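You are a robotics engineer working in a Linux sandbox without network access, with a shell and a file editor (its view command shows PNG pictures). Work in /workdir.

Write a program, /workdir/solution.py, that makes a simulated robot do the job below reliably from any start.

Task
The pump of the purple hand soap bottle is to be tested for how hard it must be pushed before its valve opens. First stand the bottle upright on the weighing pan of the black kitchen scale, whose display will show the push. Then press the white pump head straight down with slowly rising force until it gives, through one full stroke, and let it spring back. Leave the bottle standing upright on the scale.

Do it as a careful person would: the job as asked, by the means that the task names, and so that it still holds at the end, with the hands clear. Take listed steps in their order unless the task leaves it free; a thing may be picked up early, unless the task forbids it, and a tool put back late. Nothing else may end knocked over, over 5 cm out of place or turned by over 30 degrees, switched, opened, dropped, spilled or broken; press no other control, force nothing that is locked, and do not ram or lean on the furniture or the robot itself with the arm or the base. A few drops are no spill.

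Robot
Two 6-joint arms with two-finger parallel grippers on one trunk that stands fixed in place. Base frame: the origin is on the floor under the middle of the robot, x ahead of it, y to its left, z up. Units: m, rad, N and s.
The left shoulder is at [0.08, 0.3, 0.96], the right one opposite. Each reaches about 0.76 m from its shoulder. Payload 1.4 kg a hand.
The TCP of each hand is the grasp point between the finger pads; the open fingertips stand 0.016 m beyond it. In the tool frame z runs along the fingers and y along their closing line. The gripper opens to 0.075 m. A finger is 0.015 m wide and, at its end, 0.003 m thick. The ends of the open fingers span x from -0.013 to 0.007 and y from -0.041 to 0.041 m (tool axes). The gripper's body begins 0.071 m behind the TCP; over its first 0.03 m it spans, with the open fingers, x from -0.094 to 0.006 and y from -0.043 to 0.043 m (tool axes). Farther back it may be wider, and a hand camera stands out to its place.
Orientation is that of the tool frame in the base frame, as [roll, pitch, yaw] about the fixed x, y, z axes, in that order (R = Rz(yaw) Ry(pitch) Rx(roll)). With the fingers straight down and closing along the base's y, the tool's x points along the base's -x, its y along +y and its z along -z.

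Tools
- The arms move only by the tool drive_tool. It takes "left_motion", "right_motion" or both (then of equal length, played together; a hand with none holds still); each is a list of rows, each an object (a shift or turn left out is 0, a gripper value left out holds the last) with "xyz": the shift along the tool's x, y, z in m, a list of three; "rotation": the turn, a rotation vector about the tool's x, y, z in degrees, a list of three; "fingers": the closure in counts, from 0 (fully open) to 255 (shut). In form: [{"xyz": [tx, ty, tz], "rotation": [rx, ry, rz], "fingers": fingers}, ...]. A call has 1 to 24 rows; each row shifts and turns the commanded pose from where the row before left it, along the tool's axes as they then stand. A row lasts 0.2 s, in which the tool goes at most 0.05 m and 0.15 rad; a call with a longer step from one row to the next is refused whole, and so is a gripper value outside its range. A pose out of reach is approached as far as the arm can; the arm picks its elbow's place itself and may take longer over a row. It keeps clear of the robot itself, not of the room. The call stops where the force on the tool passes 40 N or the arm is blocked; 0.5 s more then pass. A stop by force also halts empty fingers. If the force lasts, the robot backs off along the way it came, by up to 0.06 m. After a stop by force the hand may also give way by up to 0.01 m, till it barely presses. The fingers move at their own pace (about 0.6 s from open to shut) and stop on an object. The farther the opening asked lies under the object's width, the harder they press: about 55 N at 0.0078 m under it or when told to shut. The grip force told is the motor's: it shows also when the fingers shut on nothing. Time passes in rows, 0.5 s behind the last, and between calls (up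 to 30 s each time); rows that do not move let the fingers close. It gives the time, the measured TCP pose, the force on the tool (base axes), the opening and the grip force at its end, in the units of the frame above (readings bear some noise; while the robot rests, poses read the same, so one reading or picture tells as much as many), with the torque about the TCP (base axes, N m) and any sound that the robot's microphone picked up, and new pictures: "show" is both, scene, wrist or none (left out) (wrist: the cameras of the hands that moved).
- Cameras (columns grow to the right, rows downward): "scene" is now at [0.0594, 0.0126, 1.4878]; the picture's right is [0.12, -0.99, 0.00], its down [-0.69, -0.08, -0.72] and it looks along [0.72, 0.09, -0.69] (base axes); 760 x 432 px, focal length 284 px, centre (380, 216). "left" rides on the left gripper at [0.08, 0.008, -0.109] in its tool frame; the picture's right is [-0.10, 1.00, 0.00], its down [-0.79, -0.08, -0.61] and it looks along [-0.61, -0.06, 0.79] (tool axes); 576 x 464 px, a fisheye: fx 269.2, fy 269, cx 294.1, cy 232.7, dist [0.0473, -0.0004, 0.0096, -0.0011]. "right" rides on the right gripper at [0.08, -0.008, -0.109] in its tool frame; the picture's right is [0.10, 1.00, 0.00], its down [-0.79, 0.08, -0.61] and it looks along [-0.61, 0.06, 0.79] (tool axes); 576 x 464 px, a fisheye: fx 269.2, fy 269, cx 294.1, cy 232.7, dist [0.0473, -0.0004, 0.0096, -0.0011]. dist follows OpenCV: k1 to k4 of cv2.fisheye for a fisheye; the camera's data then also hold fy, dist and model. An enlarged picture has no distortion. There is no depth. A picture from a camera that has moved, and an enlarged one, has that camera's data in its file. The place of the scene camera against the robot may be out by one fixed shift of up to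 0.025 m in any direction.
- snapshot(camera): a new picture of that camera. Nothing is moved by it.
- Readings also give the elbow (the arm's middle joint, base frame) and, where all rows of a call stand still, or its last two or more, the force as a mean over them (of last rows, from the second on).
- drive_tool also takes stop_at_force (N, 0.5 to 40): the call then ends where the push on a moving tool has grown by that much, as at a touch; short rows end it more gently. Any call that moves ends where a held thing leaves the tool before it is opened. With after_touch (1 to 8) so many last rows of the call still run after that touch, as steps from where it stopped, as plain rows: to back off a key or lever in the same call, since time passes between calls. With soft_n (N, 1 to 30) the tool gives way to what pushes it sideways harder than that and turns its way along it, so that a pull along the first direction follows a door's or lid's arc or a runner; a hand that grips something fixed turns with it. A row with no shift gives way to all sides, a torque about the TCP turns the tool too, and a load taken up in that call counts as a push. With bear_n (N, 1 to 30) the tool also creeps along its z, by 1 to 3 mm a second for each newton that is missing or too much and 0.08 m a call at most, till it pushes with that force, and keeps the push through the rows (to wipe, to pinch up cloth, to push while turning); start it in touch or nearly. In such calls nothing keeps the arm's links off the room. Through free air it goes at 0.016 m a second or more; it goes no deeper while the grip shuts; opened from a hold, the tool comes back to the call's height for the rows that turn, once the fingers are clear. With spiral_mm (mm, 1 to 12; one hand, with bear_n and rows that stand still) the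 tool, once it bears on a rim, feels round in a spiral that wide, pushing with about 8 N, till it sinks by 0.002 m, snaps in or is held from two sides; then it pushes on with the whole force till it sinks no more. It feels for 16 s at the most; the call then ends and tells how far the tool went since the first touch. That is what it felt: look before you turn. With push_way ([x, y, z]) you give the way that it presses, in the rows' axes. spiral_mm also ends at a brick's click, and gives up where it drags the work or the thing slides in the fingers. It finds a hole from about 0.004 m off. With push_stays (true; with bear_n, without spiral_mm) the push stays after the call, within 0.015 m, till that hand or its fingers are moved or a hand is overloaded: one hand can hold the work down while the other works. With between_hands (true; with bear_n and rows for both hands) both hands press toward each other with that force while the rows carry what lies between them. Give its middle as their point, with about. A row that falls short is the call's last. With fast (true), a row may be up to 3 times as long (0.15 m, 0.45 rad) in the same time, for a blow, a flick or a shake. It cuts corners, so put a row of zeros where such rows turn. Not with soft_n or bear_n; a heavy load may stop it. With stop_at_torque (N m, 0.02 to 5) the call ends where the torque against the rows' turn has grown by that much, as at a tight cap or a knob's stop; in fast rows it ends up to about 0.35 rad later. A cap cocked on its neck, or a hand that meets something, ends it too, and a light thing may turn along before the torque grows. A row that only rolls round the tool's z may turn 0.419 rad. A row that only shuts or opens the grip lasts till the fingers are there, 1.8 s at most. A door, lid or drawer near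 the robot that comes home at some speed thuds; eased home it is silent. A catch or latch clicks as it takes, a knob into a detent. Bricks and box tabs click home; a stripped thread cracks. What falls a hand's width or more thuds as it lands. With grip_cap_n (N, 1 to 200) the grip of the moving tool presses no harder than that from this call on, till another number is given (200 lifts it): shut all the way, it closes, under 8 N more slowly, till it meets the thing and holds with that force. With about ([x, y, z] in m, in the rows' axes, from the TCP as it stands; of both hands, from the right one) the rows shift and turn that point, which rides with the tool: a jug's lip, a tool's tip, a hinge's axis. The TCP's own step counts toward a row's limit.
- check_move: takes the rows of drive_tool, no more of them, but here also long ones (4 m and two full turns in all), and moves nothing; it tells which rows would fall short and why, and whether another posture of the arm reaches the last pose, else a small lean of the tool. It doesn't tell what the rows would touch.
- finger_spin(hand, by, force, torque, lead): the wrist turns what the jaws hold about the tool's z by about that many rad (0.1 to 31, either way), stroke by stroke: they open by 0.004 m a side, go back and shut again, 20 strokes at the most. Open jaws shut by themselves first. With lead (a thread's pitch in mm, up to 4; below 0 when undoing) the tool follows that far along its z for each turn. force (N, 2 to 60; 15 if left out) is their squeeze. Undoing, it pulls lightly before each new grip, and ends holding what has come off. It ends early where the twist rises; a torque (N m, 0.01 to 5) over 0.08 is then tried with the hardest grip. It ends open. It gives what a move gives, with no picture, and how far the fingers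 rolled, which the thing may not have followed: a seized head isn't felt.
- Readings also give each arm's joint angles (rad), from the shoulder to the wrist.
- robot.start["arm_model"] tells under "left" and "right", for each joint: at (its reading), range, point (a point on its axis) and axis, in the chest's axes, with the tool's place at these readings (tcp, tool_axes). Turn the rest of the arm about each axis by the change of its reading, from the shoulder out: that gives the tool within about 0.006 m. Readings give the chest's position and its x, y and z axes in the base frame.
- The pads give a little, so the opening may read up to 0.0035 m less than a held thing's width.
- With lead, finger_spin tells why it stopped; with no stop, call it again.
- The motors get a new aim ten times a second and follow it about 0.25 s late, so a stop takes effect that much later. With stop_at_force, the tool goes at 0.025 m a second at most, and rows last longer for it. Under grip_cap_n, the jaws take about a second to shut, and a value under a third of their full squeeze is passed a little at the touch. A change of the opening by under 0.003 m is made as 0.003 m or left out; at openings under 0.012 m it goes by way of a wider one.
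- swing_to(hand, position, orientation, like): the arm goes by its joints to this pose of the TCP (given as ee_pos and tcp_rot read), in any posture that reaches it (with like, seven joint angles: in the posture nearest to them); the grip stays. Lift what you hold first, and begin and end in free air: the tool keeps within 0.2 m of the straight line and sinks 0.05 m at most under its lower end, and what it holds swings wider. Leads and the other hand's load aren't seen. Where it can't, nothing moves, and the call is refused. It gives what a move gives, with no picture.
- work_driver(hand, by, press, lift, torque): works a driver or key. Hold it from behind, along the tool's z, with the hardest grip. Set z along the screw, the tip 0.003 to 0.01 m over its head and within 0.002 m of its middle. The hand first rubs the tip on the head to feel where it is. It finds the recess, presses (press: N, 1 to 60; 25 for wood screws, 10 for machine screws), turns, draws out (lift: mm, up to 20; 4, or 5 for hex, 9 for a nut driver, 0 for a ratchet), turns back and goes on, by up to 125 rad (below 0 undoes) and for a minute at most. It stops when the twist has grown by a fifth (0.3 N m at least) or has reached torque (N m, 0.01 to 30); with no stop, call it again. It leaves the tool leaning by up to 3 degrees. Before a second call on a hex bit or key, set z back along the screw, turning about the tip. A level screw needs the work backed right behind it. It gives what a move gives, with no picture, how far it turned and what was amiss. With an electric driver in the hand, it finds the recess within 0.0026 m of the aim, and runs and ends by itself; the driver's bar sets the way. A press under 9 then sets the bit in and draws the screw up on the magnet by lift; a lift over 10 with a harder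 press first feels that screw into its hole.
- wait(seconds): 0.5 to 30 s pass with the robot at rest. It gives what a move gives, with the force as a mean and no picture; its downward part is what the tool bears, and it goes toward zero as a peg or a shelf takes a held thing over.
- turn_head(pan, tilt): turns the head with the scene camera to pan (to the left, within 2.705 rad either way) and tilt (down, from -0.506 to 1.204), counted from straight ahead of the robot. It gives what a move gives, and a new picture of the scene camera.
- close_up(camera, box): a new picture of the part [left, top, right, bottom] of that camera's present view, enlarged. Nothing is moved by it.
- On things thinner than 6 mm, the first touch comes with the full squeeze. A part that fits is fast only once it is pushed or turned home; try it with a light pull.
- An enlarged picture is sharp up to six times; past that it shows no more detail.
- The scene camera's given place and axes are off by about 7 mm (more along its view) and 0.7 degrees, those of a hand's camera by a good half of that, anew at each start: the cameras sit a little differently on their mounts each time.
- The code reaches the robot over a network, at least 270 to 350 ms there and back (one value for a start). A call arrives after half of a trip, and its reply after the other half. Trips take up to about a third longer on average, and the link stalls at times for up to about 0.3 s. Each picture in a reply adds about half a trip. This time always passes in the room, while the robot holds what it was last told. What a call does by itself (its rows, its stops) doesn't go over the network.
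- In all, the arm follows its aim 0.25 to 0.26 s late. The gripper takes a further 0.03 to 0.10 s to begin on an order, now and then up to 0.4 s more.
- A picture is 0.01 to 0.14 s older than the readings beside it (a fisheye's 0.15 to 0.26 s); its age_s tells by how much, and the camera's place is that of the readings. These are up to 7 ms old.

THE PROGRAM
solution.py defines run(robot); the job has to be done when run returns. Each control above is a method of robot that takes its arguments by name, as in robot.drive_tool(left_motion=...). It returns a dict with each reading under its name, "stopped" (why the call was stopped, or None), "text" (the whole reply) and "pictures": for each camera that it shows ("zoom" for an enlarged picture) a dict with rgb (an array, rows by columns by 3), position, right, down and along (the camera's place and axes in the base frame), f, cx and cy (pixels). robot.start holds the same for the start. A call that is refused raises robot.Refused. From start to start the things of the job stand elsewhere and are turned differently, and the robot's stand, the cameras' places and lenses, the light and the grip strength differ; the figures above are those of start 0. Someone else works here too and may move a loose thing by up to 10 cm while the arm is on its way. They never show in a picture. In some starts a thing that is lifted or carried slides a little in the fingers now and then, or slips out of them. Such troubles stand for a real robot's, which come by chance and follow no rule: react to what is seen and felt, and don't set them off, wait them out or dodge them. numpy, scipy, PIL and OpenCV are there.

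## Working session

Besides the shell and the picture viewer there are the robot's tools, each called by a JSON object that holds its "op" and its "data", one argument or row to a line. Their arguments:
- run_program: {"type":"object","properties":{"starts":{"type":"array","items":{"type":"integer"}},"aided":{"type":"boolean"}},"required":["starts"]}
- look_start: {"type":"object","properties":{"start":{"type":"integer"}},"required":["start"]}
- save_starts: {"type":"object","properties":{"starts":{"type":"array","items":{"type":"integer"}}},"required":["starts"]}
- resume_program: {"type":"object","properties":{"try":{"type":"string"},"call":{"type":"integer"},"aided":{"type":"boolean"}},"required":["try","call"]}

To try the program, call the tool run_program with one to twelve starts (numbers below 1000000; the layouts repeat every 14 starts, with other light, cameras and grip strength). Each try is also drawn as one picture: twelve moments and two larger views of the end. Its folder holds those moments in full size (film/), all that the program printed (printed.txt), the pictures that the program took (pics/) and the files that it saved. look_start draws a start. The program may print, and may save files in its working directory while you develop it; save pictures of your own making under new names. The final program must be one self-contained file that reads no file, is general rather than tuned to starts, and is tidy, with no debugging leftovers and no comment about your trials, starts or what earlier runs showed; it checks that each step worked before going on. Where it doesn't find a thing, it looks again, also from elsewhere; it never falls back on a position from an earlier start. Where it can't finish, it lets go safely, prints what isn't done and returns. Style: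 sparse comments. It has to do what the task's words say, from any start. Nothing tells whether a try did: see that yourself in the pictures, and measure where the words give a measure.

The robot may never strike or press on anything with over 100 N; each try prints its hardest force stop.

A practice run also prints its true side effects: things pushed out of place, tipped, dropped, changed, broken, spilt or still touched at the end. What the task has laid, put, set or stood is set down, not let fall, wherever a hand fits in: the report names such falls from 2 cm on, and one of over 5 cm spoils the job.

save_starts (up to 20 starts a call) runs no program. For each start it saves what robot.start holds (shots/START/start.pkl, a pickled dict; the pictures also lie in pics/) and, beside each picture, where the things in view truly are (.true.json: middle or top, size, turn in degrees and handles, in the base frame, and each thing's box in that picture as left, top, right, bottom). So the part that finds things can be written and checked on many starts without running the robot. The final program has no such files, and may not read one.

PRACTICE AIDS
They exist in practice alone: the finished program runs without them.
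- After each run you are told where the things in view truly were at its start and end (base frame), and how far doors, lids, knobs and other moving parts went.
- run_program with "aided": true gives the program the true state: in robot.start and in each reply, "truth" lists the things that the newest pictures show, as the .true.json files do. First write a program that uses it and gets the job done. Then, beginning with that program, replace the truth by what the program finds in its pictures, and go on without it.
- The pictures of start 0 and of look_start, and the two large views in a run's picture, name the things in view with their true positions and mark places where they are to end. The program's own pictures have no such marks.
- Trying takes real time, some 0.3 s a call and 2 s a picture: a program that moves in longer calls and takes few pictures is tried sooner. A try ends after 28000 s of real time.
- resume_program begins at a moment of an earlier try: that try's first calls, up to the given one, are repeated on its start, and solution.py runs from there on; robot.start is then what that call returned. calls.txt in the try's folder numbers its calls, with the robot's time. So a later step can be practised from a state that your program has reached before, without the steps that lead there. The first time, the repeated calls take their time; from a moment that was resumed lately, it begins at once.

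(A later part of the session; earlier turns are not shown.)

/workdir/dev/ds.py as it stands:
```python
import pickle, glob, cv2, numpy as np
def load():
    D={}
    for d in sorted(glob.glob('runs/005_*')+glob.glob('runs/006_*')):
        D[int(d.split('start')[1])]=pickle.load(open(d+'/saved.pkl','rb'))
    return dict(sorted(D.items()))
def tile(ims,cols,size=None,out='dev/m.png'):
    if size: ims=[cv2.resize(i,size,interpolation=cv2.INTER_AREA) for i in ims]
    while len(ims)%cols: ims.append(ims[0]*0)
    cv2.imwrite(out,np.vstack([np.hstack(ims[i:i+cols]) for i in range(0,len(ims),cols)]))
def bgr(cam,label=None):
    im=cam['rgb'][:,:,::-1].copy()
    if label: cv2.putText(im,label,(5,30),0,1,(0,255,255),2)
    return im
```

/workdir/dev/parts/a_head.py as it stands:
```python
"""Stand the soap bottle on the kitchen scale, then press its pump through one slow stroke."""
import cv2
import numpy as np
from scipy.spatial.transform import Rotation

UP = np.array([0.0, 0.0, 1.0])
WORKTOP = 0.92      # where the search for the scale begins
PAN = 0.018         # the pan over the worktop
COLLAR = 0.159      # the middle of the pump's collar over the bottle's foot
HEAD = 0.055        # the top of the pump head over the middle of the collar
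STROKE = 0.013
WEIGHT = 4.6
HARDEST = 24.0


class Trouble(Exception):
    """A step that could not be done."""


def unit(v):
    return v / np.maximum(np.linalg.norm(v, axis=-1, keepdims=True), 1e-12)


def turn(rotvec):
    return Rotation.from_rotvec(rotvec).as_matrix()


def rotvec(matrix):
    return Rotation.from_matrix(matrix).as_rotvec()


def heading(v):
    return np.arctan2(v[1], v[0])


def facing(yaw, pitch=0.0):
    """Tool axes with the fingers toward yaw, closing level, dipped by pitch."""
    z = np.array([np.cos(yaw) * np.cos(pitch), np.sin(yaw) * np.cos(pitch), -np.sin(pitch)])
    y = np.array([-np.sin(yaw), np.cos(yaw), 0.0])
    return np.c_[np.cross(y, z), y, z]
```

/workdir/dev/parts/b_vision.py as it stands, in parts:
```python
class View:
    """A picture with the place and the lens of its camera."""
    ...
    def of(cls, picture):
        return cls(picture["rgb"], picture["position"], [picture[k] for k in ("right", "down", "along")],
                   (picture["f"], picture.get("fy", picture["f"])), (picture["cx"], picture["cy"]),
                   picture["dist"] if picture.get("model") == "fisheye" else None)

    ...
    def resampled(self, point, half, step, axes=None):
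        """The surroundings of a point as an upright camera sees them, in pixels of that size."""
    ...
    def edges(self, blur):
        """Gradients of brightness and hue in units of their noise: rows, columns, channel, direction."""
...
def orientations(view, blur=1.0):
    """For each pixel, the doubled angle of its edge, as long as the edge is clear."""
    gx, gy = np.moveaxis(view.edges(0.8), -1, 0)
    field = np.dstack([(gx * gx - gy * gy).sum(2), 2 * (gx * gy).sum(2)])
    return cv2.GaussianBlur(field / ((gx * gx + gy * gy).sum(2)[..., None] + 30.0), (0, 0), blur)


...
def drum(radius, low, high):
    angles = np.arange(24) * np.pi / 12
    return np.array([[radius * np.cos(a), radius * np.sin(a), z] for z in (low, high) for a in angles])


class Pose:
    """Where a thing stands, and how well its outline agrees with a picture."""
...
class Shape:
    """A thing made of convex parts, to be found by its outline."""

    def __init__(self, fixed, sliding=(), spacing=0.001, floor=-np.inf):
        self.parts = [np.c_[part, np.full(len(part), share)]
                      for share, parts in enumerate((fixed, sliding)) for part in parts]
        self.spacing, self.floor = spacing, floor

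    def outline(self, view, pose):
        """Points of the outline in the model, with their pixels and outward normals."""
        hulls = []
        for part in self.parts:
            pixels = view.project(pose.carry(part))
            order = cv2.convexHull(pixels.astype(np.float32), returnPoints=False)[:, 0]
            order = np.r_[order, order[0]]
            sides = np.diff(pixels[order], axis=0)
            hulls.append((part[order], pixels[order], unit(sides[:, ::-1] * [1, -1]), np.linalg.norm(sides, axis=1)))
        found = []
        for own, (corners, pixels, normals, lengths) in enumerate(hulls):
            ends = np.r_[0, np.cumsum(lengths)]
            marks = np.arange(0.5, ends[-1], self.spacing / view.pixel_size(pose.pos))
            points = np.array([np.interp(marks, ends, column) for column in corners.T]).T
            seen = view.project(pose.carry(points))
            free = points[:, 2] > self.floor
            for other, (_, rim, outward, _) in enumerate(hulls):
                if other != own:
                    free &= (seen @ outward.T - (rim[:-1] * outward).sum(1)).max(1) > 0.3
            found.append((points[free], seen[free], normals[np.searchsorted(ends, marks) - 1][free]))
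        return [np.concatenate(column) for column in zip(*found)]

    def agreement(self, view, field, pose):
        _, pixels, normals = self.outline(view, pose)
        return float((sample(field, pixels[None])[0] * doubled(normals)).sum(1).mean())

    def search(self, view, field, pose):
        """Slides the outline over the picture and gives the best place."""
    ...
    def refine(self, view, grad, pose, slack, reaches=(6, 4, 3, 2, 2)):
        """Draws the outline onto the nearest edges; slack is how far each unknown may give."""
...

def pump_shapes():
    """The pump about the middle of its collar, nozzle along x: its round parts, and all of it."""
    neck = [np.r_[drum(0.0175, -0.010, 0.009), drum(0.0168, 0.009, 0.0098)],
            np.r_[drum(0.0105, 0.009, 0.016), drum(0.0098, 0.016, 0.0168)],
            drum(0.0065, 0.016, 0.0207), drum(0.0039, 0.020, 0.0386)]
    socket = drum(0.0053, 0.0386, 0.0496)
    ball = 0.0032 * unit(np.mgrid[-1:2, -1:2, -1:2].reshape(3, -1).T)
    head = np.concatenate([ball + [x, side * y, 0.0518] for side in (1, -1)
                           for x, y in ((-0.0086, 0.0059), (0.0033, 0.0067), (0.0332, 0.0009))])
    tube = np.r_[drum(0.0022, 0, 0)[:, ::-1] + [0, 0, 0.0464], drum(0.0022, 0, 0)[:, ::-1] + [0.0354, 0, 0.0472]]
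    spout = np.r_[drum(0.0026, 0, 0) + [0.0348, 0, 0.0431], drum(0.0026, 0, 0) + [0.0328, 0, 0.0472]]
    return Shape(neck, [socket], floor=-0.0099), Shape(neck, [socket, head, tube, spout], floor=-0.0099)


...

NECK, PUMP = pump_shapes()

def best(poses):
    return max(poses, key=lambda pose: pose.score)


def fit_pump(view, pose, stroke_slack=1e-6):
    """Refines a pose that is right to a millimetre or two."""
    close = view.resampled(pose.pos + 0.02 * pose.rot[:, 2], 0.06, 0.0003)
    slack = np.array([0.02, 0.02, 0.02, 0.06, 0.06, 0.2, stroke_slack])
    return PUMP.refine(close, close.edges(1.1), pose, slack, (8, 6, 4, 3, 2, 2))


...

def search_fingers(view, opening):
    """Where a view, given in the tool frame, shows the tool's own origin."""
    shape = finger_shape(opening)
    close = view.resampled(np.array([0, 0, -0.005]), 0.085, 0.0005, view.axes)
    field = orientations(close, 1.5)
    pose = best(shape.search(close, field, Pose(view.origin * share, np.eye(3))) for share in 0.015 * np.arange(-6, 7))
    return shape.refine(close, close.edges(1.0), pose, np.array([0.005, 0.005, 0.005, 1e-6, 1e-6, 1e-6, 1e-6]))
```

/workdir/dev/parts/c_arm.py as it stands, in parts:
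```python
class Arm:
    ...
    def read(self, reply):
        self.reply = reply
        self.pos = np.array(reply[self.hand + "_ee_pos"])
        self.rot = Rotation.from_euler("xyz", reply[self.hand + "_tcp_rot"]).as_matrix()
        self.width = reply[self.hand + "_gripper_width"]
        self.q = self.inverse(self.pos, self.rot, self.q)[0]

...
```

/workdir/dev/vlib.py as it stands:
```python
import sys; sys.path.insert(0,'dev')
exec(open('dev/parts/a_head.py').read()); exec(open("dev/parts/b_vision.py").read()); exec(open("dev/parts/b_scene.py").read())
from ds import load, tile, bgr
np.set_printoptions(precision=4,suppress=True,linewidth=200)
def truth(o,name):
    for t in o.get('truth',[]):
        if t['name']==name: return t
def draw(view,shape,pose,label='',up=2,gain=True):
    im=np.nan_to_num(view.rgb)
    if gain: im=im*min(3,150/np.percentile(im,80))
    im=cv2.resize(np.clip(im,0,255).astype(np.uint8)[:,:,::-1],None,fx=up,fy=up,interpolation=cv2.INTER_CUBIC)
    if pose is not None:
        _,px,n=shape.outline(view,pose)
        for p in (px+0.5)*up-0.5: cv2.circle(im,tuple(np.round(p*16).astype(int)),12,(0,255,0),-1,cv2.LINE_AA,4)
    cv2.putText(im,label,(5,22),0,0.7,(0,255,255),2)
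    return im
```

```bash
cd /workdir; awk '/t=622.1/,/t=646.9/' runs/025_start21/log.txt | sed 's/ e=.*lag/ lag/' | cut -c1-170; awk '/t=686.3/,/t=699.7/' runs/025_start21/log.txt | sed 's/ e=.*lag/ lag/' | cut -c1-170; awk '/t=132.3/,/t=140.1/' runs/025_start21/log.txt | sed 's/ e=.*lag/ lag/' | cut -c1-170
```

```text
MOVED     r t=622.1 p=[ 0.7176 -0.1181  1.1102] lag=55 pitch=1.4 L=4.6 Fz=-9.6 w=0.0322 | ([0.704, -0.125, 1.035], -9.0, 1) -0.0 
lower     r t=623.5 p=[ 0.7183 -0.1192  1.1109] lag=49 pitch=0.5 L=4.6 Fz=-2.3 w=0.0322 | ([0.706, -0.125, 1.035], -9.0, 1) -0.0 
lower     r t=625.0 p=[ 0.7179 -0.1195  1.1072] lag=45 pitch=1.2 L=4.6 Fz=-3.9 w=0.0322 | ([0.705, -0.126, 1.032], -9.0, 1) -0.0 
lower     r t=626.4 p=[ 0.718  -0.1191  1.107 ] lag=46 pitch=0.9 L=4.6 Fz=-2.0 w=0.0322 | ([0.705, -0.125, 1.032], -9.0, 1) -0.0 
probe     r t=627.9 p=[ 0.7186 -0.1184  1.0947] lag=44 pitch=2.3 L=3.6 Fz=-3.7 w=0.0322 | ([0.704, -0.125, 1.02], -9.0, 1) -0.0 
lower     r t=630.7 p=[ 0.7185 -0.119   1.0934] lag=71 pitch=1.4 L=4.6 Fz=-3.5 w=0.0322 | ([0.705, -0.125, 1.017], -9.0, 0) -0.0 
lower     r t=632.1 p=[ 0.718  -0.1189  1.0899] lag=71 pitch=1.0 L=4.6 Fz=-4.0 w=0.0322 | ([0.705, -0.124, 1.014], -9.0, 1) -0.0 
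lower     r t=633.5 p=[ 0.7183 -0.1187  1.0877] lag=48 pitch=0.7 L=4.6 Fz=-3.8 w=0.0322 | ([0.705, -0.125, 1.012], -9.0, 1) -0.0 
probe     r t=635.0 p=[ 0.7179 -0.1195  1.0768] lag=45 pitch=2.3 L=3.6 Fz=-3.6 w=0.0322 | ([0.703, -0.126, 1.002], -9.0, 1) -0.0 
lower     r t=637.8 p=[ 0.7178 -0.1181  1.0777] lag=48 pitch=1.1 L=4.6 Fz=-2.3 w=0.0322 | ([0.705, -0.125, 1.002], -9.0, 0) -0.0 
probe     r t=639.2 p=[ 0.7175 -0.1171  1.0718] lag=40 pitch=1.5 L=3.6 Fz=-4.4 w=0.0322 | ([0.704, -0.124, 0.997], -8.0, 0) -0.0 
lower     r t=642.1 p=[ 0.7177 -0.1176  1.073 ] lag=46 pitch=0.6 L=4.6 Fz=-1.1 w=0.0322 | ([0.705, -0.124, 0.997], -9.0, 1) -0.0 
probe     r t=643.6 p=[ 0.7177 -0.1177  1.0729] lag=32 pitch=0.3 L=3.6 Fz=-1.4 w=0.0322 | ([0.705, -0.123, 0.998], -9.0, 1) -0.0 
open      r t=646.9 p=[ 0.7176 -0.1173  1.0692] lag=20 pitch=0.9 L=0.0 Fz=0.0 w=0.0751 | ([0.707, -0.123, 0.997], -9.0, 0) -0.0 
MOVED     r t=686.3 p=[ 0.7186 -0.1196  1.1077] lag=55 pitch=2.6 L=4.6 Fz=-7.2 w=0.0325 | ([0.707, -0.124, 1.032], -9.0, 1) -0.0 
lower     r t=687.7 p=[ 0.7193 -0.1196  1.1063] lag=48 pitch=2.0 L=4.6 Fz=-1.5 w=0.0325 | ([0.709, -0.124, 1.03], -9.0, 1) -0.0 
lower     r t=689.2 p=[ 0.7194 -0.1189  1.1052] lag=48 pitch=2.1 L=4.6 Fz=-3.1 w=0.0325 | ([0.709, -0.123, 1.029], -9.0, 1) -0.0 
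probe     r t=690.6 p=[ 0.719  -0.1184  1.0959] lag=43 pitch=3.1 L=3.6 Fz=-1.6 w=0.0325 | ([0.707, -0.123, 1.021], -9.0, 2) -0.0 
lower     r t=693.5 p=[ 0.7188 -0.1191  1.0918] lag=72 pitch=2.7 L=4.6 Fz=-3.7 w=0.0325 | ([0.707, -0.123, 1.015], -9.0, 1) -0.0 
lower     r t=694.9 p=[ 0.7186 -0.1199  1.0901] lag=70 pitch=2.4 L=4.6 Fz=-2.6 w=0.0325 | ([0.708, -0.124, 1.013], -9.0, 1) -0.0 
probe     r t=696.3 p=[ 0.7181 -0.121   1.0837] lag=62 pitch=3.1 L=3.6 Fz=-3.0 w=0.0325 | ([0.706, -0.124, 1.007], -9.0, 2) -0.0 
STOP      r t=698.3 p=[ 0.716  -0.1204  1.0726] lag=0 pitch=5.3 L=0.0 Fz=0.3 w=0.0325 | ([0.701, -0.125, 0.999], -9.0, 4) -0.0 
STOPPED the right arm was stopped: stopped in row 3 (right hand): the arm was blocked; the commanded pose is now the measured one
open      r t=699.7 p=[ 0.7171 -0.1205  1.0767] lag=4 pitch=4.2 L=0.0 Fz=-1.1 w=0.0745 | ([0.696, -0.127, 0.997], -8.0, 0) -0.0 
LIFTED    r t=132.3 p=[ 0.679  -0.1188  1.1052] lag=75 pitch=-1.3 L=4.6 Fz=-0.9 w=0.0165 | ([0.684, -0.127, 1.0], 0.0, 6) -0.0 
lower     r t=133.8 p=[ 0.6789 -0.1185  1.1046] lag=53 pitch=-2.2 L=4.6 Fz=0.4 w=0.0165 | ([0.686, -0.127, 1.0], 0.0, 6) -0.0 
lower     r t=135.2 p=[ 0.679  -0.1184  1.1041] lag=47 pitch=-2.4 L=4.6 Fz=-0.4 w=0.0165 | ([0.686, -0.127, 1.0], 0.0, 6) -0.0 
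probe     r t=136.7 p=[ 0.6786 -0.1181  1.1037] lag=33 pitch=-2.3 L=3.6 Fz=0.7 w=0.0165 | ([0.686, -0.127, 1.0], 0.0, 6) -0.0 
open      r t=140.1 p=[ 0.6774 -0.1185  1.0925] lag=6 pitch=-0.1 L=0.0 Fz=0.6 w=0.0745 | ([0.694, -0.133, 0.997], -1.0, 0) -0.0 
```

```bash
cd /workdir; for s in 019_start14 019_start20 018_start1; do echo $s; grep "^press\|^give\|^through\|^off\|stroke\|^ov1" runs/$s/log.txt | sed 's/ e=.*lag/ lag/' | cut -c1-150; done
```

```text
019_start14
ov1,0.012 l t=104.3 p=[0.6226 0.077  1.1652] lag=5 pitch=5.0 L=0.0 Fz=-5.1 w=0.0 | ([0.616, 0.075, 1.015], -73.0, 0) -0.0 
ov1,0.005 l t=106.4 p=[0.6216 0.0761 1.1576] lag=6 pitch=4.4 L=0.0 Fz=1.7 w=0.0 | ([0.616, 0.075, 1.015], -73.0, 0) -0.0 
ov1,0.004 l t=108.5 p=[0.622  0.0774 1.1563] lag=7 pitch=4.0 L=0.0 Fz=2.6 w=0.0 | ([0.616, 0.075, 1.015], -73.0, 0) -0.0 
give 0.008210428843009968 [ 0.1364  0.7218  0.8298  0.1694  0.4833 -0.1511]
press     l t=110.5 p=[0.6215 0.0772 1.1517] lag=2 pitch=4.1 L=-1.5 Fz=0.0 w=0.0 | ([0.616, 0.075, 1.015], -73.0, 0) -0.0 
   stroke 0.0 0.74 [0.2 0.2 0.2] [-0.1  0. ]
press     l t=113.2 p=[0.6206 0.0778 1.1513] lag=13 pitch=4.4 L=-3.0 Fz=3.6 w=0.0 | ([0.616, 0.075, 1.015], -73.0, 0) 0.0 
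   stroke 0.2 0.75 [-0.   0.1 -0.5] [0.  0.1]
press     l t=115.8 p=[0.6207 0.0779 1.1489] lag=22 pitch=4.8 L=-4.5 Fz=3.2 w=0.0 | ([0.616, 0.075, 1.015], -73.0, 0) 0.0018 
   stroke 1.8 0.76 [ 0.1 -0.1 -0.6] [ 0.3 -0.1]
press     l t=118.5 p=[0.6212 0.0776 1.1472] lag=33 pitch=4.8 L=-6.0 Fz=0.4 w=0.0 | ([0.616, 0.075, 1.015], -73.0, 0) 0.0031 
   stroke 3.1 0.75 [-0.1 -0.5 -0.4] [ 0.2 -0.2]
press     l t=121.2 p=[0.6214 0.0772 1.1435] lag=41 pitch=4.5 L=-7.5 Fz=8.5 w=0.0 | ([0.616, 0.075, 1.015], -73.0, 0) 0.0066 
   stroke 6.5 0.75 [ 0.3 -0.3 -0.4] [ 0.4 -0.2]
press     l t=123.8 p=[0.621  0.0777 1.1434] lag=53 pitch=5.0 L=-9.0 Fz=4.9 w=0.0 | ([0.616, 0.075, 1.015], -73.0, 0) 0.0061 
   stroke 6.0 0.76 [-0.6  0.7 -0.5] [ 0.3 -0.2]
press     l t=126.4 p=[0.6215 0.0779 1.1405] lag=62 pitch=5.2 L=-10.5 Fz=3.6 w=0.0 | ([0.616, 0.075, 1.015], -73.0, 0) 0.0082 
   stroke 8.0 0.77 [ 0.2  0.1 -0.4] [ 0.4 -0.4]
press     l t=129.2 p=[0.6217 0.0782 1.1385] lag=72 pitch=5.5 L=-12.0 Fz=5.5 w=0.0 | ([0.616, 0.075, 1.015], -73.0, 0) 0.0098 
   stroke 9.9 0.78 [-0.1 -0.1 -0.5] [ 0.5 -0.1]
press     l t=131.8 p=[0.6219 0.0778 1.1363] lag=81 pitch=5.6 L=-13.5 Fz=11.2 w=0.0 | ([0.616, 0.075, 1.015], -73.0, 0) 0.0115 
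   stroke 11.4 0.81 [ 0.5 -0.2 -0.8] [ 0.7 -0.3]
through 19.644668318889156
through   l t=138.3 p=[0.6217 0.0779 1.1352] lag=80 pitch=5.4 L=-13.5 Fz=7.1 w=0.0 | ([0.616, 0.075, 1.015], -73.0, 0) 0.0121 
   stroke 11.9 0.8 [-0.5 -0.7  0.2] [ 0.7 -0.2]
off       l t=143.2 p=[0.6231 0.0775 1.1721] lag=4 pitch=3.9 L=0.0 Fz=-3.1 w=0.0 | ([0.616, 0.075, 1.015], -73.0, 0) -0.0 
   stroke 0.0 0.66 [-0.1 -0.   0.1] [ 0.2 -0.4]
019_start20
ov1,0.012 l t=89.4 p=[0.6254 0.3181 1.1653] lag=4 pitch=5.4 L=0.0 Fz=-5.3 w=0.0 | ([0.621, 0.313, 1.015], -70.0, 0) -0.0 
ov1,0.005 l t=94.1 p=[0.6258 0.3166 1.159 ] lag=10 pitch=3.6 L=0.0 Fz=-3.1 w=0.0 | ([0.621, 0.313, 1.015], -70.0, 0) -0.0 
ov1,0.004 l t=96.2 p=[0.6245 0.3155 1.1566] lag=3 pitch=4.8 L=0.0 Fz=-3.1 w=0.0 | ([0.621, 0.313, 1.015], -70.0, 0) -0.0 
give 0.00696186418134953 [-0.3002  0.6045  0.9856  0.232   0.3401 -0.3255]
press     l t=98.2 p=[0.6252 0.3156 1.1521] lag=7 pitch=5.5 L=-1.5 Fz=0.7 w=0.0 | ([0.621, 0.313, 1.015], -70.0, 0) -0.0 
   stroke 0.1 0.74 [ 0.6 -2.5  0.2] [-0.3  1.9]
press     l t=100.9 p=[0.6272 0.3161 1.1487] lag=14 pitch=5.4 L=-3.0 Fz=4.8 w=0.0 | ([0.621, 0.313, 1.015], -70.0, 0) 0.0021 
   stroke 2.8 0.7 [-0.6  1.9 -0.9] [-0.6  1.8]
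press     l t=103.6 p=[0.6275 0.316  1.147 ] lag=22 pitch=5.6 L=-4.5 Fz=2.8 w=0.0 | ([0.621, 0.313, 1.015], -70.0, 0) 0.0031 
   stroke 3.2 0.77 [ 0.9 -1.4  0.1] [-0.1  1.7]
press     l t=106.2 p=[0.6274 0.3154 1.1457] lag=32 pitch=5.7 L=-6.0 Fz=4.7 w=0.0 | ([0.621, 0.313, 1.015], -70.0, 0) 0.004 
   stroke 4.0 0.75 [ 0.  -0.3 -0.2] [-0.   1.8]
press     l t=108.9 p=[0.6261 0.3151 1.1438] lag=40 pitch=6.1 L=-7.5 Fz=5.0 w=0.0 | ([0.621, 0.313, 1.015], -70.0, 0) 0.0057 
   stroke 5.6 0.76 [ 0.1  0.4 -0.5] [0.  1.8]
press     l t=111.6 p=[0.6267 0.3152 1.1417] lag=48 pitch=6.3 L=-9.0 Fz=5.3 w=0.0 | ([0.621, 0.313, 1.015], -70.0, 0) 0.0072 
   stroke 7.2 0.78 [ 0.1  0.3 -0.5] [0.  1.8]
press     l t=114.2 p=[0.6269 0.3155 1.1401] lag=57 pitch=6.4 L=-10.5 Fz=7.5 w=0.0 | ([0.621, 0.313, 1.015], -70.0, 0) 0.0086 
   stroke 8.6 0.79 [ 0.1  0.2 -0.3] [0.  1.9]
press     l t=116.9 p=[0.6271 0.3152 1.138 ] lag=65 pitch=6.4 L=-12.0 Fz=11.0 w=0.0 | ([0.621, 0.313, 1.015], -70.0, 0) 0.0103 
   stroke 10.4 0.78 [ 0.1 -0.3 -0.2] [0.  2.3]
press     l t=119.5 p=[0.6267 0.3152 1.1364] lag=74 pitch=6.6 L=-13.5 Fz=11.0 w=0.0 | ([0.621, 0.313, 1.015], -70.0, 0) 0.0117 
   stroke 11.6 0.77 [-0.2  0.2 -0.4] [0.2 2. ]
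press     l t=122.1 p=[0.6268 0.3155 1.1346] lag=82 pitch=6.7 L=-15.0 Fz=11.9 w=0.0 | ([0.621, 0.313, 1.015], -70.0, 0) 0.013 
   stroke 12.9 0.78 [-0.3  0.3 -0.5] [0.4 2.1]
off       l t=127.0 p=[0.625  0.3132 1.1779] lag=6 pitch=4.8 L=0.0 Fz=-4.2 w=0.0 | ([0.621, 0.313, 1.015], -70.0, 0) -0.0 
   stroke -0.1 0.61 [ 0.2 -0.1  0.1] [-0.1  1.3]
018_start1
ov1,0.012 l t=160.1 p=[0.7299 0.1404 1.1733] lag=7 pitch=2.7 L=0.0 Fz=-5.4 w=0.0 | ([0.737, 0.136, 1.015], -69.0, 0) -0.0 
ov1,0.005 l t=165.8 p=[0.7302 0.1417 1.1726] lag=3 pitch=0.9 L=0.0 Fz=2.7 w=0.0 | ([0.737, 0.136, 1.015], -69.0, 0) -0.0 
ov1,0.004 l t=171.7 p=[0.7297 0.1413 1.1621] lag=9 pitch=2.3 L=0.0 Fz=4.3 w=0.0 | ([0.737, 0.136, 1.015], -69.0, 0) -0.0 
give 0.014150355934917643 [0.2329 0.7905 0.7395 0.0808 1.5714 0.0003]
press     l t=173.9 p=[0.7287 0.1406 1.1592] lag=10 pitch=3.1 L=-1.5 Fz=-2.2 w=0.0 | ([0.737, 0.136, 1.015], -69.0, 0) 0.0001 
   stroke 0.4 0.67 [-1.1 -1.6 -0.6] [-0.2  0. ]
press     l t=176.6 p=[0.7292 0.1412 1.1568] lag=28 pitch=3.2 L=-3.0 Fz=4.0 w=0.0 | ([0.737, 0.136, 1.015], -69.0, 0) 0.0021 
   stroke 2.3 0.68 [ 0.  -0.3 -0.6] [-0.1  0. ]
press     l t=179.3 p=[0.7268 0.1419 1.1552] lag=47 pitch=4.4 L=-4.5 Fz=-1.2 w=0.0 | ([0.737, 0.136, 1.015], -69.0, 0) 0.0026 
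   stroke 3.0 0.67 [ 0.1  0.5 -1.1] [-0.1  0.2]
through 1087.8519773984322 16.169433332324402
through   l t=186.7 p=[0.7281 0.1416 1.1544] lag=47 pitch=3.6 L=-4.5 Fz=6.5 w=0.0 | ([0.737, 0.136, 1.015], -69.0, 0) 0.0041 
   stroke 4.4 0.69 [-0.3 -0.4  0.2] [-0.2  0.1]
off       l t=191.5 p=[0.7282 0.1408 1.1806] lag=5 pitch=3.4 L=0.0 Fz=-5.3 w=0.0 | ([0.737, 0.136, 1.015], -69.0, 0) -0.0 
   stroke 0.6 0.64 [-0.  0.  2.] [-0.3 -0. ]
```

```bash
cd /workdir; cat runs/019_start21/pics/163_zoom.json; cat > dev/w6.py <<'E'
exec(open('dev/vlib.py').read())
import json,time
def loadpic(p):
    j=json.load(open(p+'.json')); j['rgb']=cv2.imread(p+'.png')[:,:,::-1].copy(); return j
j=loadpic('runs/019_start21/pics/163_zoom'); print(j.keys())
E
python3 dev/w6.py
```

```text
{"position": [0.5535, -0.0027, 1.0332], "right": [0.5313, 0.8359, 0.1376], "down": [-0.5841, 0.2438, 0.7742], "along": [0.6137, -0.4916, 0.6179], "f": 607.6, "cx": 273.8, "cy": 225.2, "age_s": 0.21}dict_keys(['position', 'right', 'down', 'along', 'f', 'cx', 'cy', 'age_s', 'rgb'])
```

```bash
cd /workdir; cat > dev/w6.py <<'E'
exec(open('dev/vlib.py').read())
import json,time
def loadpic(p):
    j=json.load(open(p+'.json')); j['rgb']=cv2.imread(p+'.png')[:,:,::-1].copy(); return j
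ims=[]
for name in ('157','163','164'):
    view=View.of(loadpic(f'runs/019_start21/pics/{name}_zoom'))
    guess=np.array([0.6392,-0.0703,1.1146-0.015 if name!='157' else 1.0764]); hinge=facing(heading(guess-[0.08,0.3,0]))[:,1]
    wide=view.resampled(guess+0.02*UP,0.065,0.0007); field=orientations(wide); out=[]
    for lean in 0.07*np.arange(-4,5):
        t=time.time()
        pose=best(NECK.search(wide,field,Pose(view.origin+(guess-view.origin)*s,turn(hinge*lean))) for s in np.exp(0.05*np.arange(-3,4)))
        s0=pose.score
        close=view.resampled(pose.pos+0.02*UP,0.06,0.00035)
        pose=NECK.refine(close,close.edges(1.0),pose,np.array([0.02,0.02,0.02,0.08,0.08,0.01,1e-6])); s1=pose.score
        f2=orientations(close,2.0)
        turned=[Pose(pose.pos,pose.rot@turn(UP*a)) for a in np.arange(0,2*np.pi,0.14)]
        p=fit_pump(view,max(turned,key=lambda p:PUMP.agreement(close,f2,p))); out.append(p)
        print(name,round(np.degrees(lean)),round(s0,2),round(s1,2),round(p.score,2),((p.pos-guess)*1000).round(1),np.degrees(p.rot[:2,2]).round(1),round(np.degrees(heading(p.rot[:,0]))),round(time.time()-t,2))
    p=best(out); ims.append(draw(view.resampled(p.pos+0.02*UP,0.06,0.0003),PUMP,p,name,up=1))
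tile(ims,3,(560,560))
E
python3 dev/w6.py
```

```text
157 -16 0.3 0.32 0.25 [11.  -9.5 16.1] [-10.1   8.1] 95 0.28
157 -12 0.37 0.46 0.37 [ 3.  -1.1  5.4] [-6.5  2. ] 39 0.28
157 -8 0.41 0.51 0.36 [-3.   3.8 -2.7] [-5.5  1.1] -160 0.27
157 -4 0.43 0.71 0.55 [-2.9  3.6 -2.9] [-1.4 -1.6] 58 0.28
157 0 0.41 0.7 0.54 [-2.9  3.6 -2.8] [-1.5 -1.6] 58 0.28
157 4 0.39 0.49 0.44 [-0.2  1.6  0.6] [-1.3 -2. ] 62 0.25
157 8 0.45 0.52 0.52 [-1.9  3.5 -2.6] [ 8.5 -3.9] -29 0.25
157 12 0.46 0.55 0.44 [-1.7  3.3 -2.4] [ 8.9 -4.6] -38 0.24
157 16 0.49 0.54 0.46 [-2.   3.5 -2.8] [13.5 -5.9] -44 0.24
163 -16 0.24 0.34 0.34 [ 7.  13.  23.2] [-14.    8.1] -133 0.24
163 -12 0.27 0.3 0.32 [ 9.  11.3 30.6] [-11.5   6.6] -133 0.24
163 -8 0.31 0.37 0.34 [ 6.1 -4.7  5.7] [-1.2  1.7] 136 0.25
163 -4 0.38 0.51 0.43 [-1.5  2.6 -3.1] [ 1.4 -2.8] 135 0.25
163 0 0.43 0.53 0.49 [-1.6  2.6 -3. ] [-0.1 -2.4] -21 0.25
163 4 0.47 0.62 0.47 [-4.7  4.5 -6.7] [ 5.7 -6. ] 134 0.24
163 8 0.42 0.61 0.49 [-4.4  4.2 -6.5] [ 8.1 -6.6] -23 0.24
163 12 0.44 0.57 0.52 [-4.6  4.4 -6.8] [ 8.  -7.3] -21 0.25
163 16 0.41 0.46 0.41 [-3.6  3.7 -5. ] [ 15.5 -10.3] -56 0.25
164 -16 0.24 0.25 0.23 [ 40.1   1.6 -24.9] [-11.1   6.6] -23 0.26
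164 -12 0.26 0.28 0.24 [ 40.9   1.1 -24.5] [-8.7  5.5] -25 0.26
164 -8 0.3 0.36 0.39 [-0.7  1.9 -2. ] [-0.1 -1.7] 135 0.25
164 -4 0.37 0.44 0.4 [-0.5  1.9 -2.1] [ 1.3 -2.8] 135 0.25
164 0 0.44 0.44 0.35 [-4.8  4.5 -6.6] [ 2.4 -0.5] -27 0.25
164 4 0.45 0.53 0.43 [-4.5  4.3 -6.6] [ 5.3 -5.6] 134 0.25
164 8 0.43 0.59 0.44 [-4.5  4.3 -6.6] [ 5.4 -5.6] 134 0.26
164 12 0.43 0.51 0.46 [-4.5  4.2 -6.7] [ 8.4 -7.2] -22 0.26
164 16 0.39 0.45 0.46 [-4.5  4.3 -6.2] [ 13.5 -11. ] -20 0.26
```

View /workdir/dev/m.png

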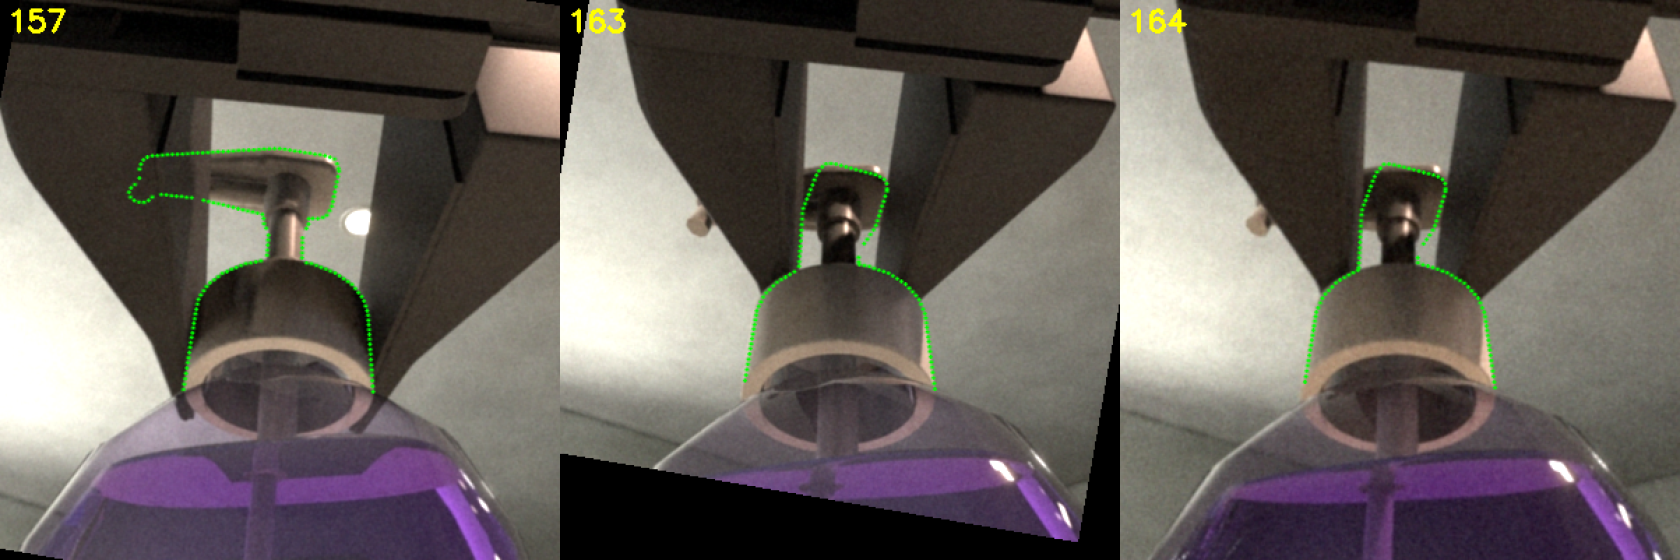

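```bash
cd /workdir; python3 - <<'E'
s=open('dev/parts/b_vision.py').read()
s=s.replace('''    """A thing made of convex parts, to be found by its outline."""

    def __init__(self, fixed, sliding=(), spacing=0.001, floor=-np.inf):
        self.parts = [np.c_[part, np.full(len(part), share)]
                      for share, parts in enumerate((fixed, sliding)) for part in parts]
        self.spacing, self.floor = spacing, floor
''','''    """A thing made of convex parts, to be found by its outline and by rims that are seen whole."""

    def __init__(self, fixed, sliding=(), rims=(), spacing=0.001, floor=-np.inf):
        self.parts = [np.c_[part, np.full(len(part), share)]
                      for share, parts in ((0, fixed), (1, sliding), (0, rims)) for part in parts]
        self.solid, self.spacing, self.floor = len(fixed) + len(sliding), spacing, floor
''')
s=s.replace('''            free = points[:, 2] > self.floor
            for other, (_, rim, outward, _) in enumerate(hulls):
                if other != own:
                    free &= (seen @ outward.T - (rim[:-1] * outward).sum(1)).max(1) > 0.3
''','''            free = points[:, 2] > self.floor
            for other, (_, border, outward, _) in enumerate(hulls[:self.solid]):
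                if other != own:
                    free &= (seen @ outward.T - (border[:-1] * outward).sum(1)).max(1) > 0.3
            free |= own >= self.solid
''')
s=s.replace('''    return Shape(neck, [socket], floor=-0.0099), Shape(neck, [socket, head, tube, spout], floor=-0.0099)
''','''    rims = [drum(radius, -0.010, -0.010) for radius in (0.0175, 0.0147)]
    return [Shape(neck, *parts, floor=-0.0099) for parts in ([[socket]], [[socket], rims], [[socket, head, tube, spout]])]
''')
s=s.replace("its round parts, and all of it.","its round parts, these from below, and all of it.")
s=s.replace("NECK, PUMP = pump_shapes()","NECK, HELD_NECK, PUMP = pump_shapes()")
s=s.replace('''def search_fingers(''','''def search_held(view, guess, hinge):
    """The pump's round parts between the fingers, swung about their closing line."""
    wide = view.resampled(guess + 0.01 * UP, 0.07, 0.0007)
    field, found = orientations(wide), []
    for lean in 0.06 * np.arange(-5, 6):
        found.append(best(HELD_NECK.search(wide, field, Pose(view.origin + (guess - view.origin) * scale, turn(hinge * lean)))
                          for scale in np.exp(0.04 * np.arange(-4, 5))))
    close = view.resampled(best(found).pos + 0.01 * UP, 0.05, 0.0003)
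    return HELD_NECK.refine(close, close.edges(1.1), best(found), np.array([0.02, 0.02, 0.02, 0.1, 0.1, 0.01, 1e-6]))


def search_fingers(''')
open('dev/parts/b_vision.py','w').write(s)
E
cat > dev/w6.py <<'E'
exec(open('dev/vlib.py').read())
import json,time
def loadpic(p):
    j=json.load(open(p+'.json')); j['rgb']=cv2.imread(p+'.png')[:,:,::-1].copy(); return j
ims=[]
for name,guess,sy in (('157',[0.6376,-0.0695,1.0764],1),('163',[0.6392,-0.0703,1.10],1),('164',[0.6392,-0.0703,1.1146],1),('026',[ 0.7068,-0.1243,1.0693],-1),('058',[0.7077,-0.1249,1.0725],-1),('086',[0.7041,-0.1111,1.0726],-1),('113',[0.7537,-0.1123,1.0712],-1),('120',[0.7555,-0.1119,1.1018],-1)):
    view=View.of(loadpic(f'runs/019_start21/pics/{name}_zoom'))
    guess=np.array(guess); hinge=facing(heading(guess-[0.08,0.3*sy,0]))[:,1]
    t=time.time(); p=search_held(view,guess,hinge)
    print(name,round(p.score,2),((p.pos-guess)*1000).round(1),np.degrees(p.rot[:2,2]).round(1),round(time.time()-t,2))
    ims.append(draw(view.resampled(p.pos+0.01*UP,0.05,0.00025),HELD_NECK,p,name,up=1))
tile(ims,4,(420,420))
E
python3 dev/w6.py
```

```text
157 0.5 [-0.   1.7 -1. ] [-1.8 -1.4] 0.53
163 0.51 [-4.7  4.7 -7.1] [ 6.  -4.9] 0.52
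164 0.34 [ -4.    3.8 -21.8] [ 3.1 -1.8] 0.53
026 0.47 [ 5.7 -2.   1.4] [ 0.7 -3.1] 0.53
058 0.49 [ 4.9 -2.2 -2.8] [ 1.  -3.3] 0.55
086 0.49 [ 4.6 -1.7 -2.8] [ 1.1 -3. ] 0.5
113 0.25 [21.8 -0.1 12.7] [-8.6 -2.3] 0.51
120 0.27 [21.2  0.6 13.4] [-7.8 -3.3] 0.52
```

View /workdir/dev/m.png

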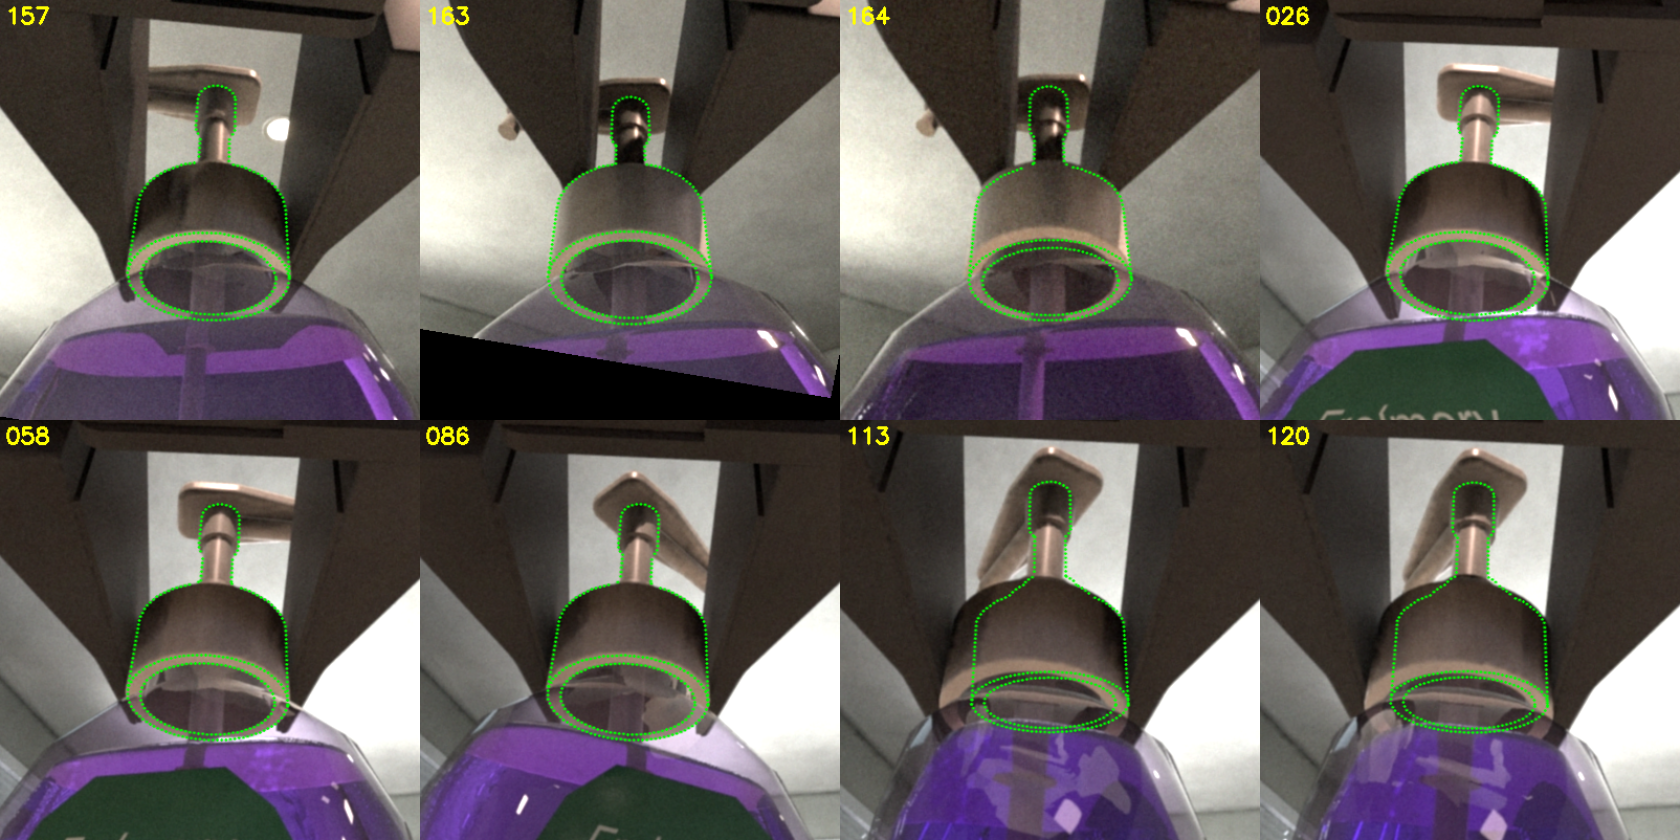

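```bash
cd /workdir; python3 - <<'E'
s=open('dev/parts/b_vision.py').read()
a=s.index("def search_held"); b=s.index("def search_fingers")
s=s[:a]+'''def search_held(view, guess, hinge):
    """The pump's round parts between the fingers, swung about their closing line."""
    wide, close = view.resampled(guess + 0.01 * UP, 0.06, 0.0005), view.resampled(guess + 0.01 * UP, 0.07, 0.0003)
    field, grad = orientations(wide), close.edges(1.1)
    slack = np.array([0.02, 0.02, 0.02, 0.1, 0.1, 0.01, 1e-6])
    found = [HELD_NECK.search(wide, field, Pose(view.origin + (guess - view.origin) * scale, turn(hinge * lean)))
             for scale in np.exp(0.04 * np.arange(-4, 4)) for lean in 0.06 * np.arange(-5, 6)]
    return best(HELD_NECK.refine(close, grad, pose, slack) for pose in sorted(found, key=lambda pose: pose.score)[-12:])


'''+s[b:]
s=s.replace("(0.0175, 0.0147)]","(0.0175, INNER)]").replace("def pump_shapes","import os; INNER=float(os.environ.get('INNER',0.0147))\ndef pump_shapes")
open('dev/parts/b_vision.py','w').write(s)
E
for r in 0.0139 0.0143 0.0151 0.0147; do echo $r; INNER=$r python3 dev/w6.py; done
```

```text
0.0139
157 0.58 [-1.6  3.1 -2.4] [-1.  -2.1] 0.87
163 0.53 [-4.9  5.  -7.3] [ 6.9 -5.9] 0.92
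164 0.4 [ -3.1   3.4 -21.5] [ 3.9 -2.6] 0.83
026 0.52 [ 4.9 -2.2  0.4] [ 3.7 -2.3] 0.79
058 0.52 [ 4.4 -2.4 -3.6] [ 3.5 -2.5] 0.83
086 0.55 [ 3.8 -1.8 -3.5] [ 3.3 -2.4] 0.84
113 0.43 [ 9.1 -0.7  3.7] [-0.2 -3.8] 0.89
120 0.36 [ 8.2 -2.2  4.9] [-10.2  -4.4] 0.85
0.0143
157 0.56 [-1.   2.5 -1.8] [-1.3 -1.8] 0.87
163 0.59 [-5.   5.1 -7.3] [ 6.3 -5.4] 0.89
164 0.38 [ -2.5   3.1 -21.1] [ 3.7 -2.8] 0.87
026 0.51 [ 5.6 -2.   1.2] [ 2.7 -2.5] 0.81
058 0.53 [ 3.6 -2.6 -3.6] [ 1.7 -3. ] 0.81
086 0.54 [ 3.1 -2.1 -3.7] [ 1.9 -2.8] 0.82
113 0.4 [ 9.3 -0.6  3.9] [-0.3 -3.8] 0.78
120 0.33 [ 6.2 -2.4  3. ] [-17.1  -5.1] 0.82
0.0151
157 0.43 [-0.2  1.6 -1.1] [-1.9 -0.9] 0.9
163 0.41 [-4.3  4.2 -6.7] [ 5.3 -3.8] 0.89
164 0.33 [ -4.3   4.1 -21.3] [ 7.3 -5.1] 0.85
026 0.44 [ 7.1 -1.6  2.7] [ 2.3 -2.6] 0.85
058 0.45 [ 4.8 -2.3 -3.1] [ 0.4 -3.2] 0.83
086 0.44 [ 4.3 -1.7 -3.2] [ 0.8 -3.2] 0.85
113 0.34 [ 5.7 -2.1  0.5] [-11.1  -5.4] 0.84
120 0.34 [ 7.8 -2.3  4.6] [-9.9 -4.3] 0.86
0.0147
157 0.51 [-0.2  1.8 -1.1] [-1.7 -1.3] 0.87
163 0.5 [-4.6  4.7 -7.1] [ 5.9 -4.8] 0.85
164 0.33 [ -1.4   2.5 -20.7] [ 3.7 -3.3] 0.84
026 0.47 [ 5.7 -2.1  1.5] [ 0.8 -3. ] 0.89
058 0.5 [ 5.  -2.1 -2.8] [ 1.  -3.3] 0.87
086 0.5 [ 4.5 -1.7 -2.9] [ 1. -3.] 0.84
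113 0.37 [ 5.3 -2.   0.2] [-11.   -5.7] 0.81
120 0.34 [ 7.9 -2.3  4.7] [-10.   -4.4] 0.85
```

```bash
cd /workdir; INNER=0.0141 python3 dev/w6.py
```

```text
157 0.59 [-1.4  2.9 -2.2] [-1.1 -2. ] 0.81
163 0.57 [-4.9  5.  -7.3] [ 6.7 -5.6] 0.75
164 0.41 [ -2.7   3.2 -21.3] [ 3.8 -2.7] 0.77
026 0.53 [ 5.1 -2.1  0.6] [ 3.5 -2.3] 0.87
058 0.55 [ 3.  -2.8 -4.1] [ 2. -3.] 0.83
086 0.58 [ 2.7 -2.2 -4. ] [ 2.1 -2.7] 0.87
113 0.42 [ 8.9 -0.7  3.5] [-0.2 -3.8] 0.86
120 0.34 [ 5.5 -2.6  2.1] [-9.  -4.6] 0.85
```

View /workdir/dev/m.png

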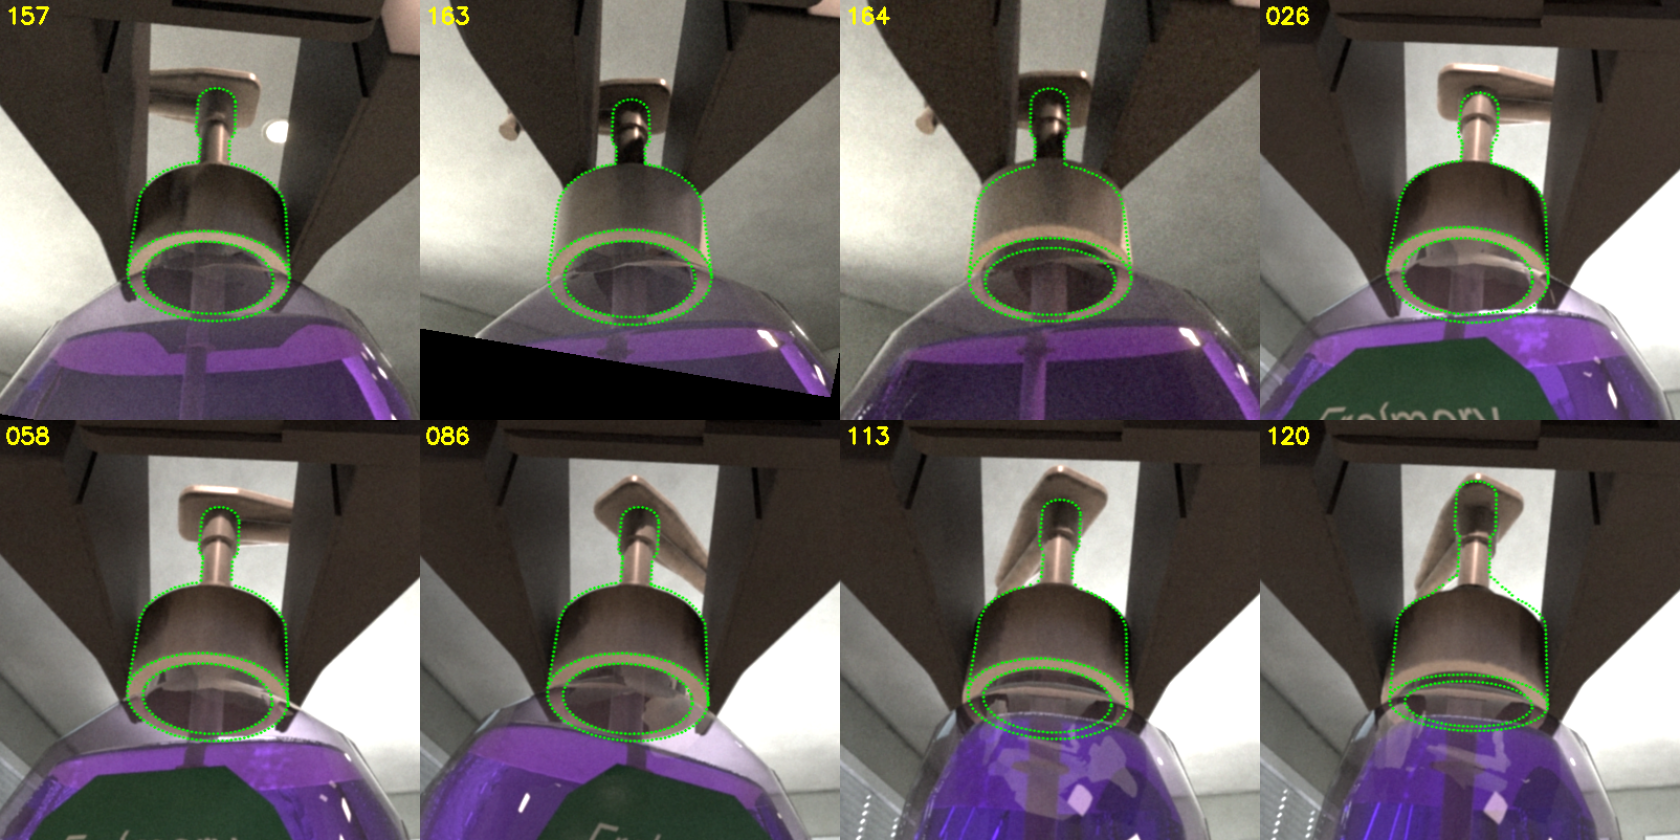

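```bash
cd /workdir; python3 - <<'E'
s=open('dev/parts/b_vision.py').read()
s=s.replace("import os; INNER=float(os.environ.get('INNER',0.0147))\n","").replace("(0.0175, INNER)]","(0.0175, 0.0141)]")
s=s.replace('''            free = points[:, 2] > self.floor
''','''            outward = normals[np.searchsorted(ends, marks) - 1]
            free = points[:, 2] > self.floor
''')
s=s.replace('''            for other, (_, border, outward, _) in enumerate(hulls[:self.solid]):
                if other != own:
                    free &= (seen @ outward.T - (border[:-1] * outward).sum(1)).max(1) > 0.3
            free |= own >= self.solid
            found.append((points[free], seen[free], normals[np.searchsorted(ends, marks) - 1][free]))
''','''            for other, (_, border, across, _) in enumerate(hulls[:self.solid]):
                if other != own:
                    free &= (seen @ across.T - (border[:-1] * across).sum(1)).max(1) > 0.3
            if own >= self.solid:
                free = outward[:, 1] < 0
            found.append((points[free], seen[free], outward[free]))
''')
s=s.replace("and by rims that are seen whole.","and by the near half of rims seen from below.")
open('dev/parts/b_vision.py','w').write(s)
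E
python3 dev/w6.py
```

```text
157 0.66 [-1.5  3.  -3.2] [ 1.  -3.4] 0.85
163 0.6 [-2.8  3.4 -5.1] [ 5.5 -4.7] 0.81
164 0.43 [ -2.4   3.2 -19.2] [ 4.8 -3.9] 0.8
026 0.63 [ 3.5 -2.5 -1.2] [ 4.7 -2. ] 0.8
058 0.66 [ 2.6 -2.8 -5.6] [ 5.2 -1.9] 0.79
086 0.68 [ 2.4 -2.2 -5.4] [ 5.3 -1.6] 0.82
113 0.64 [ 2.2 -2.6 -3.4] [ 4.8 -1.7] 0.81
120 0.65 [ 2.1 -2.7 -2.8] [ 4.9 -1.9] 0.81
```

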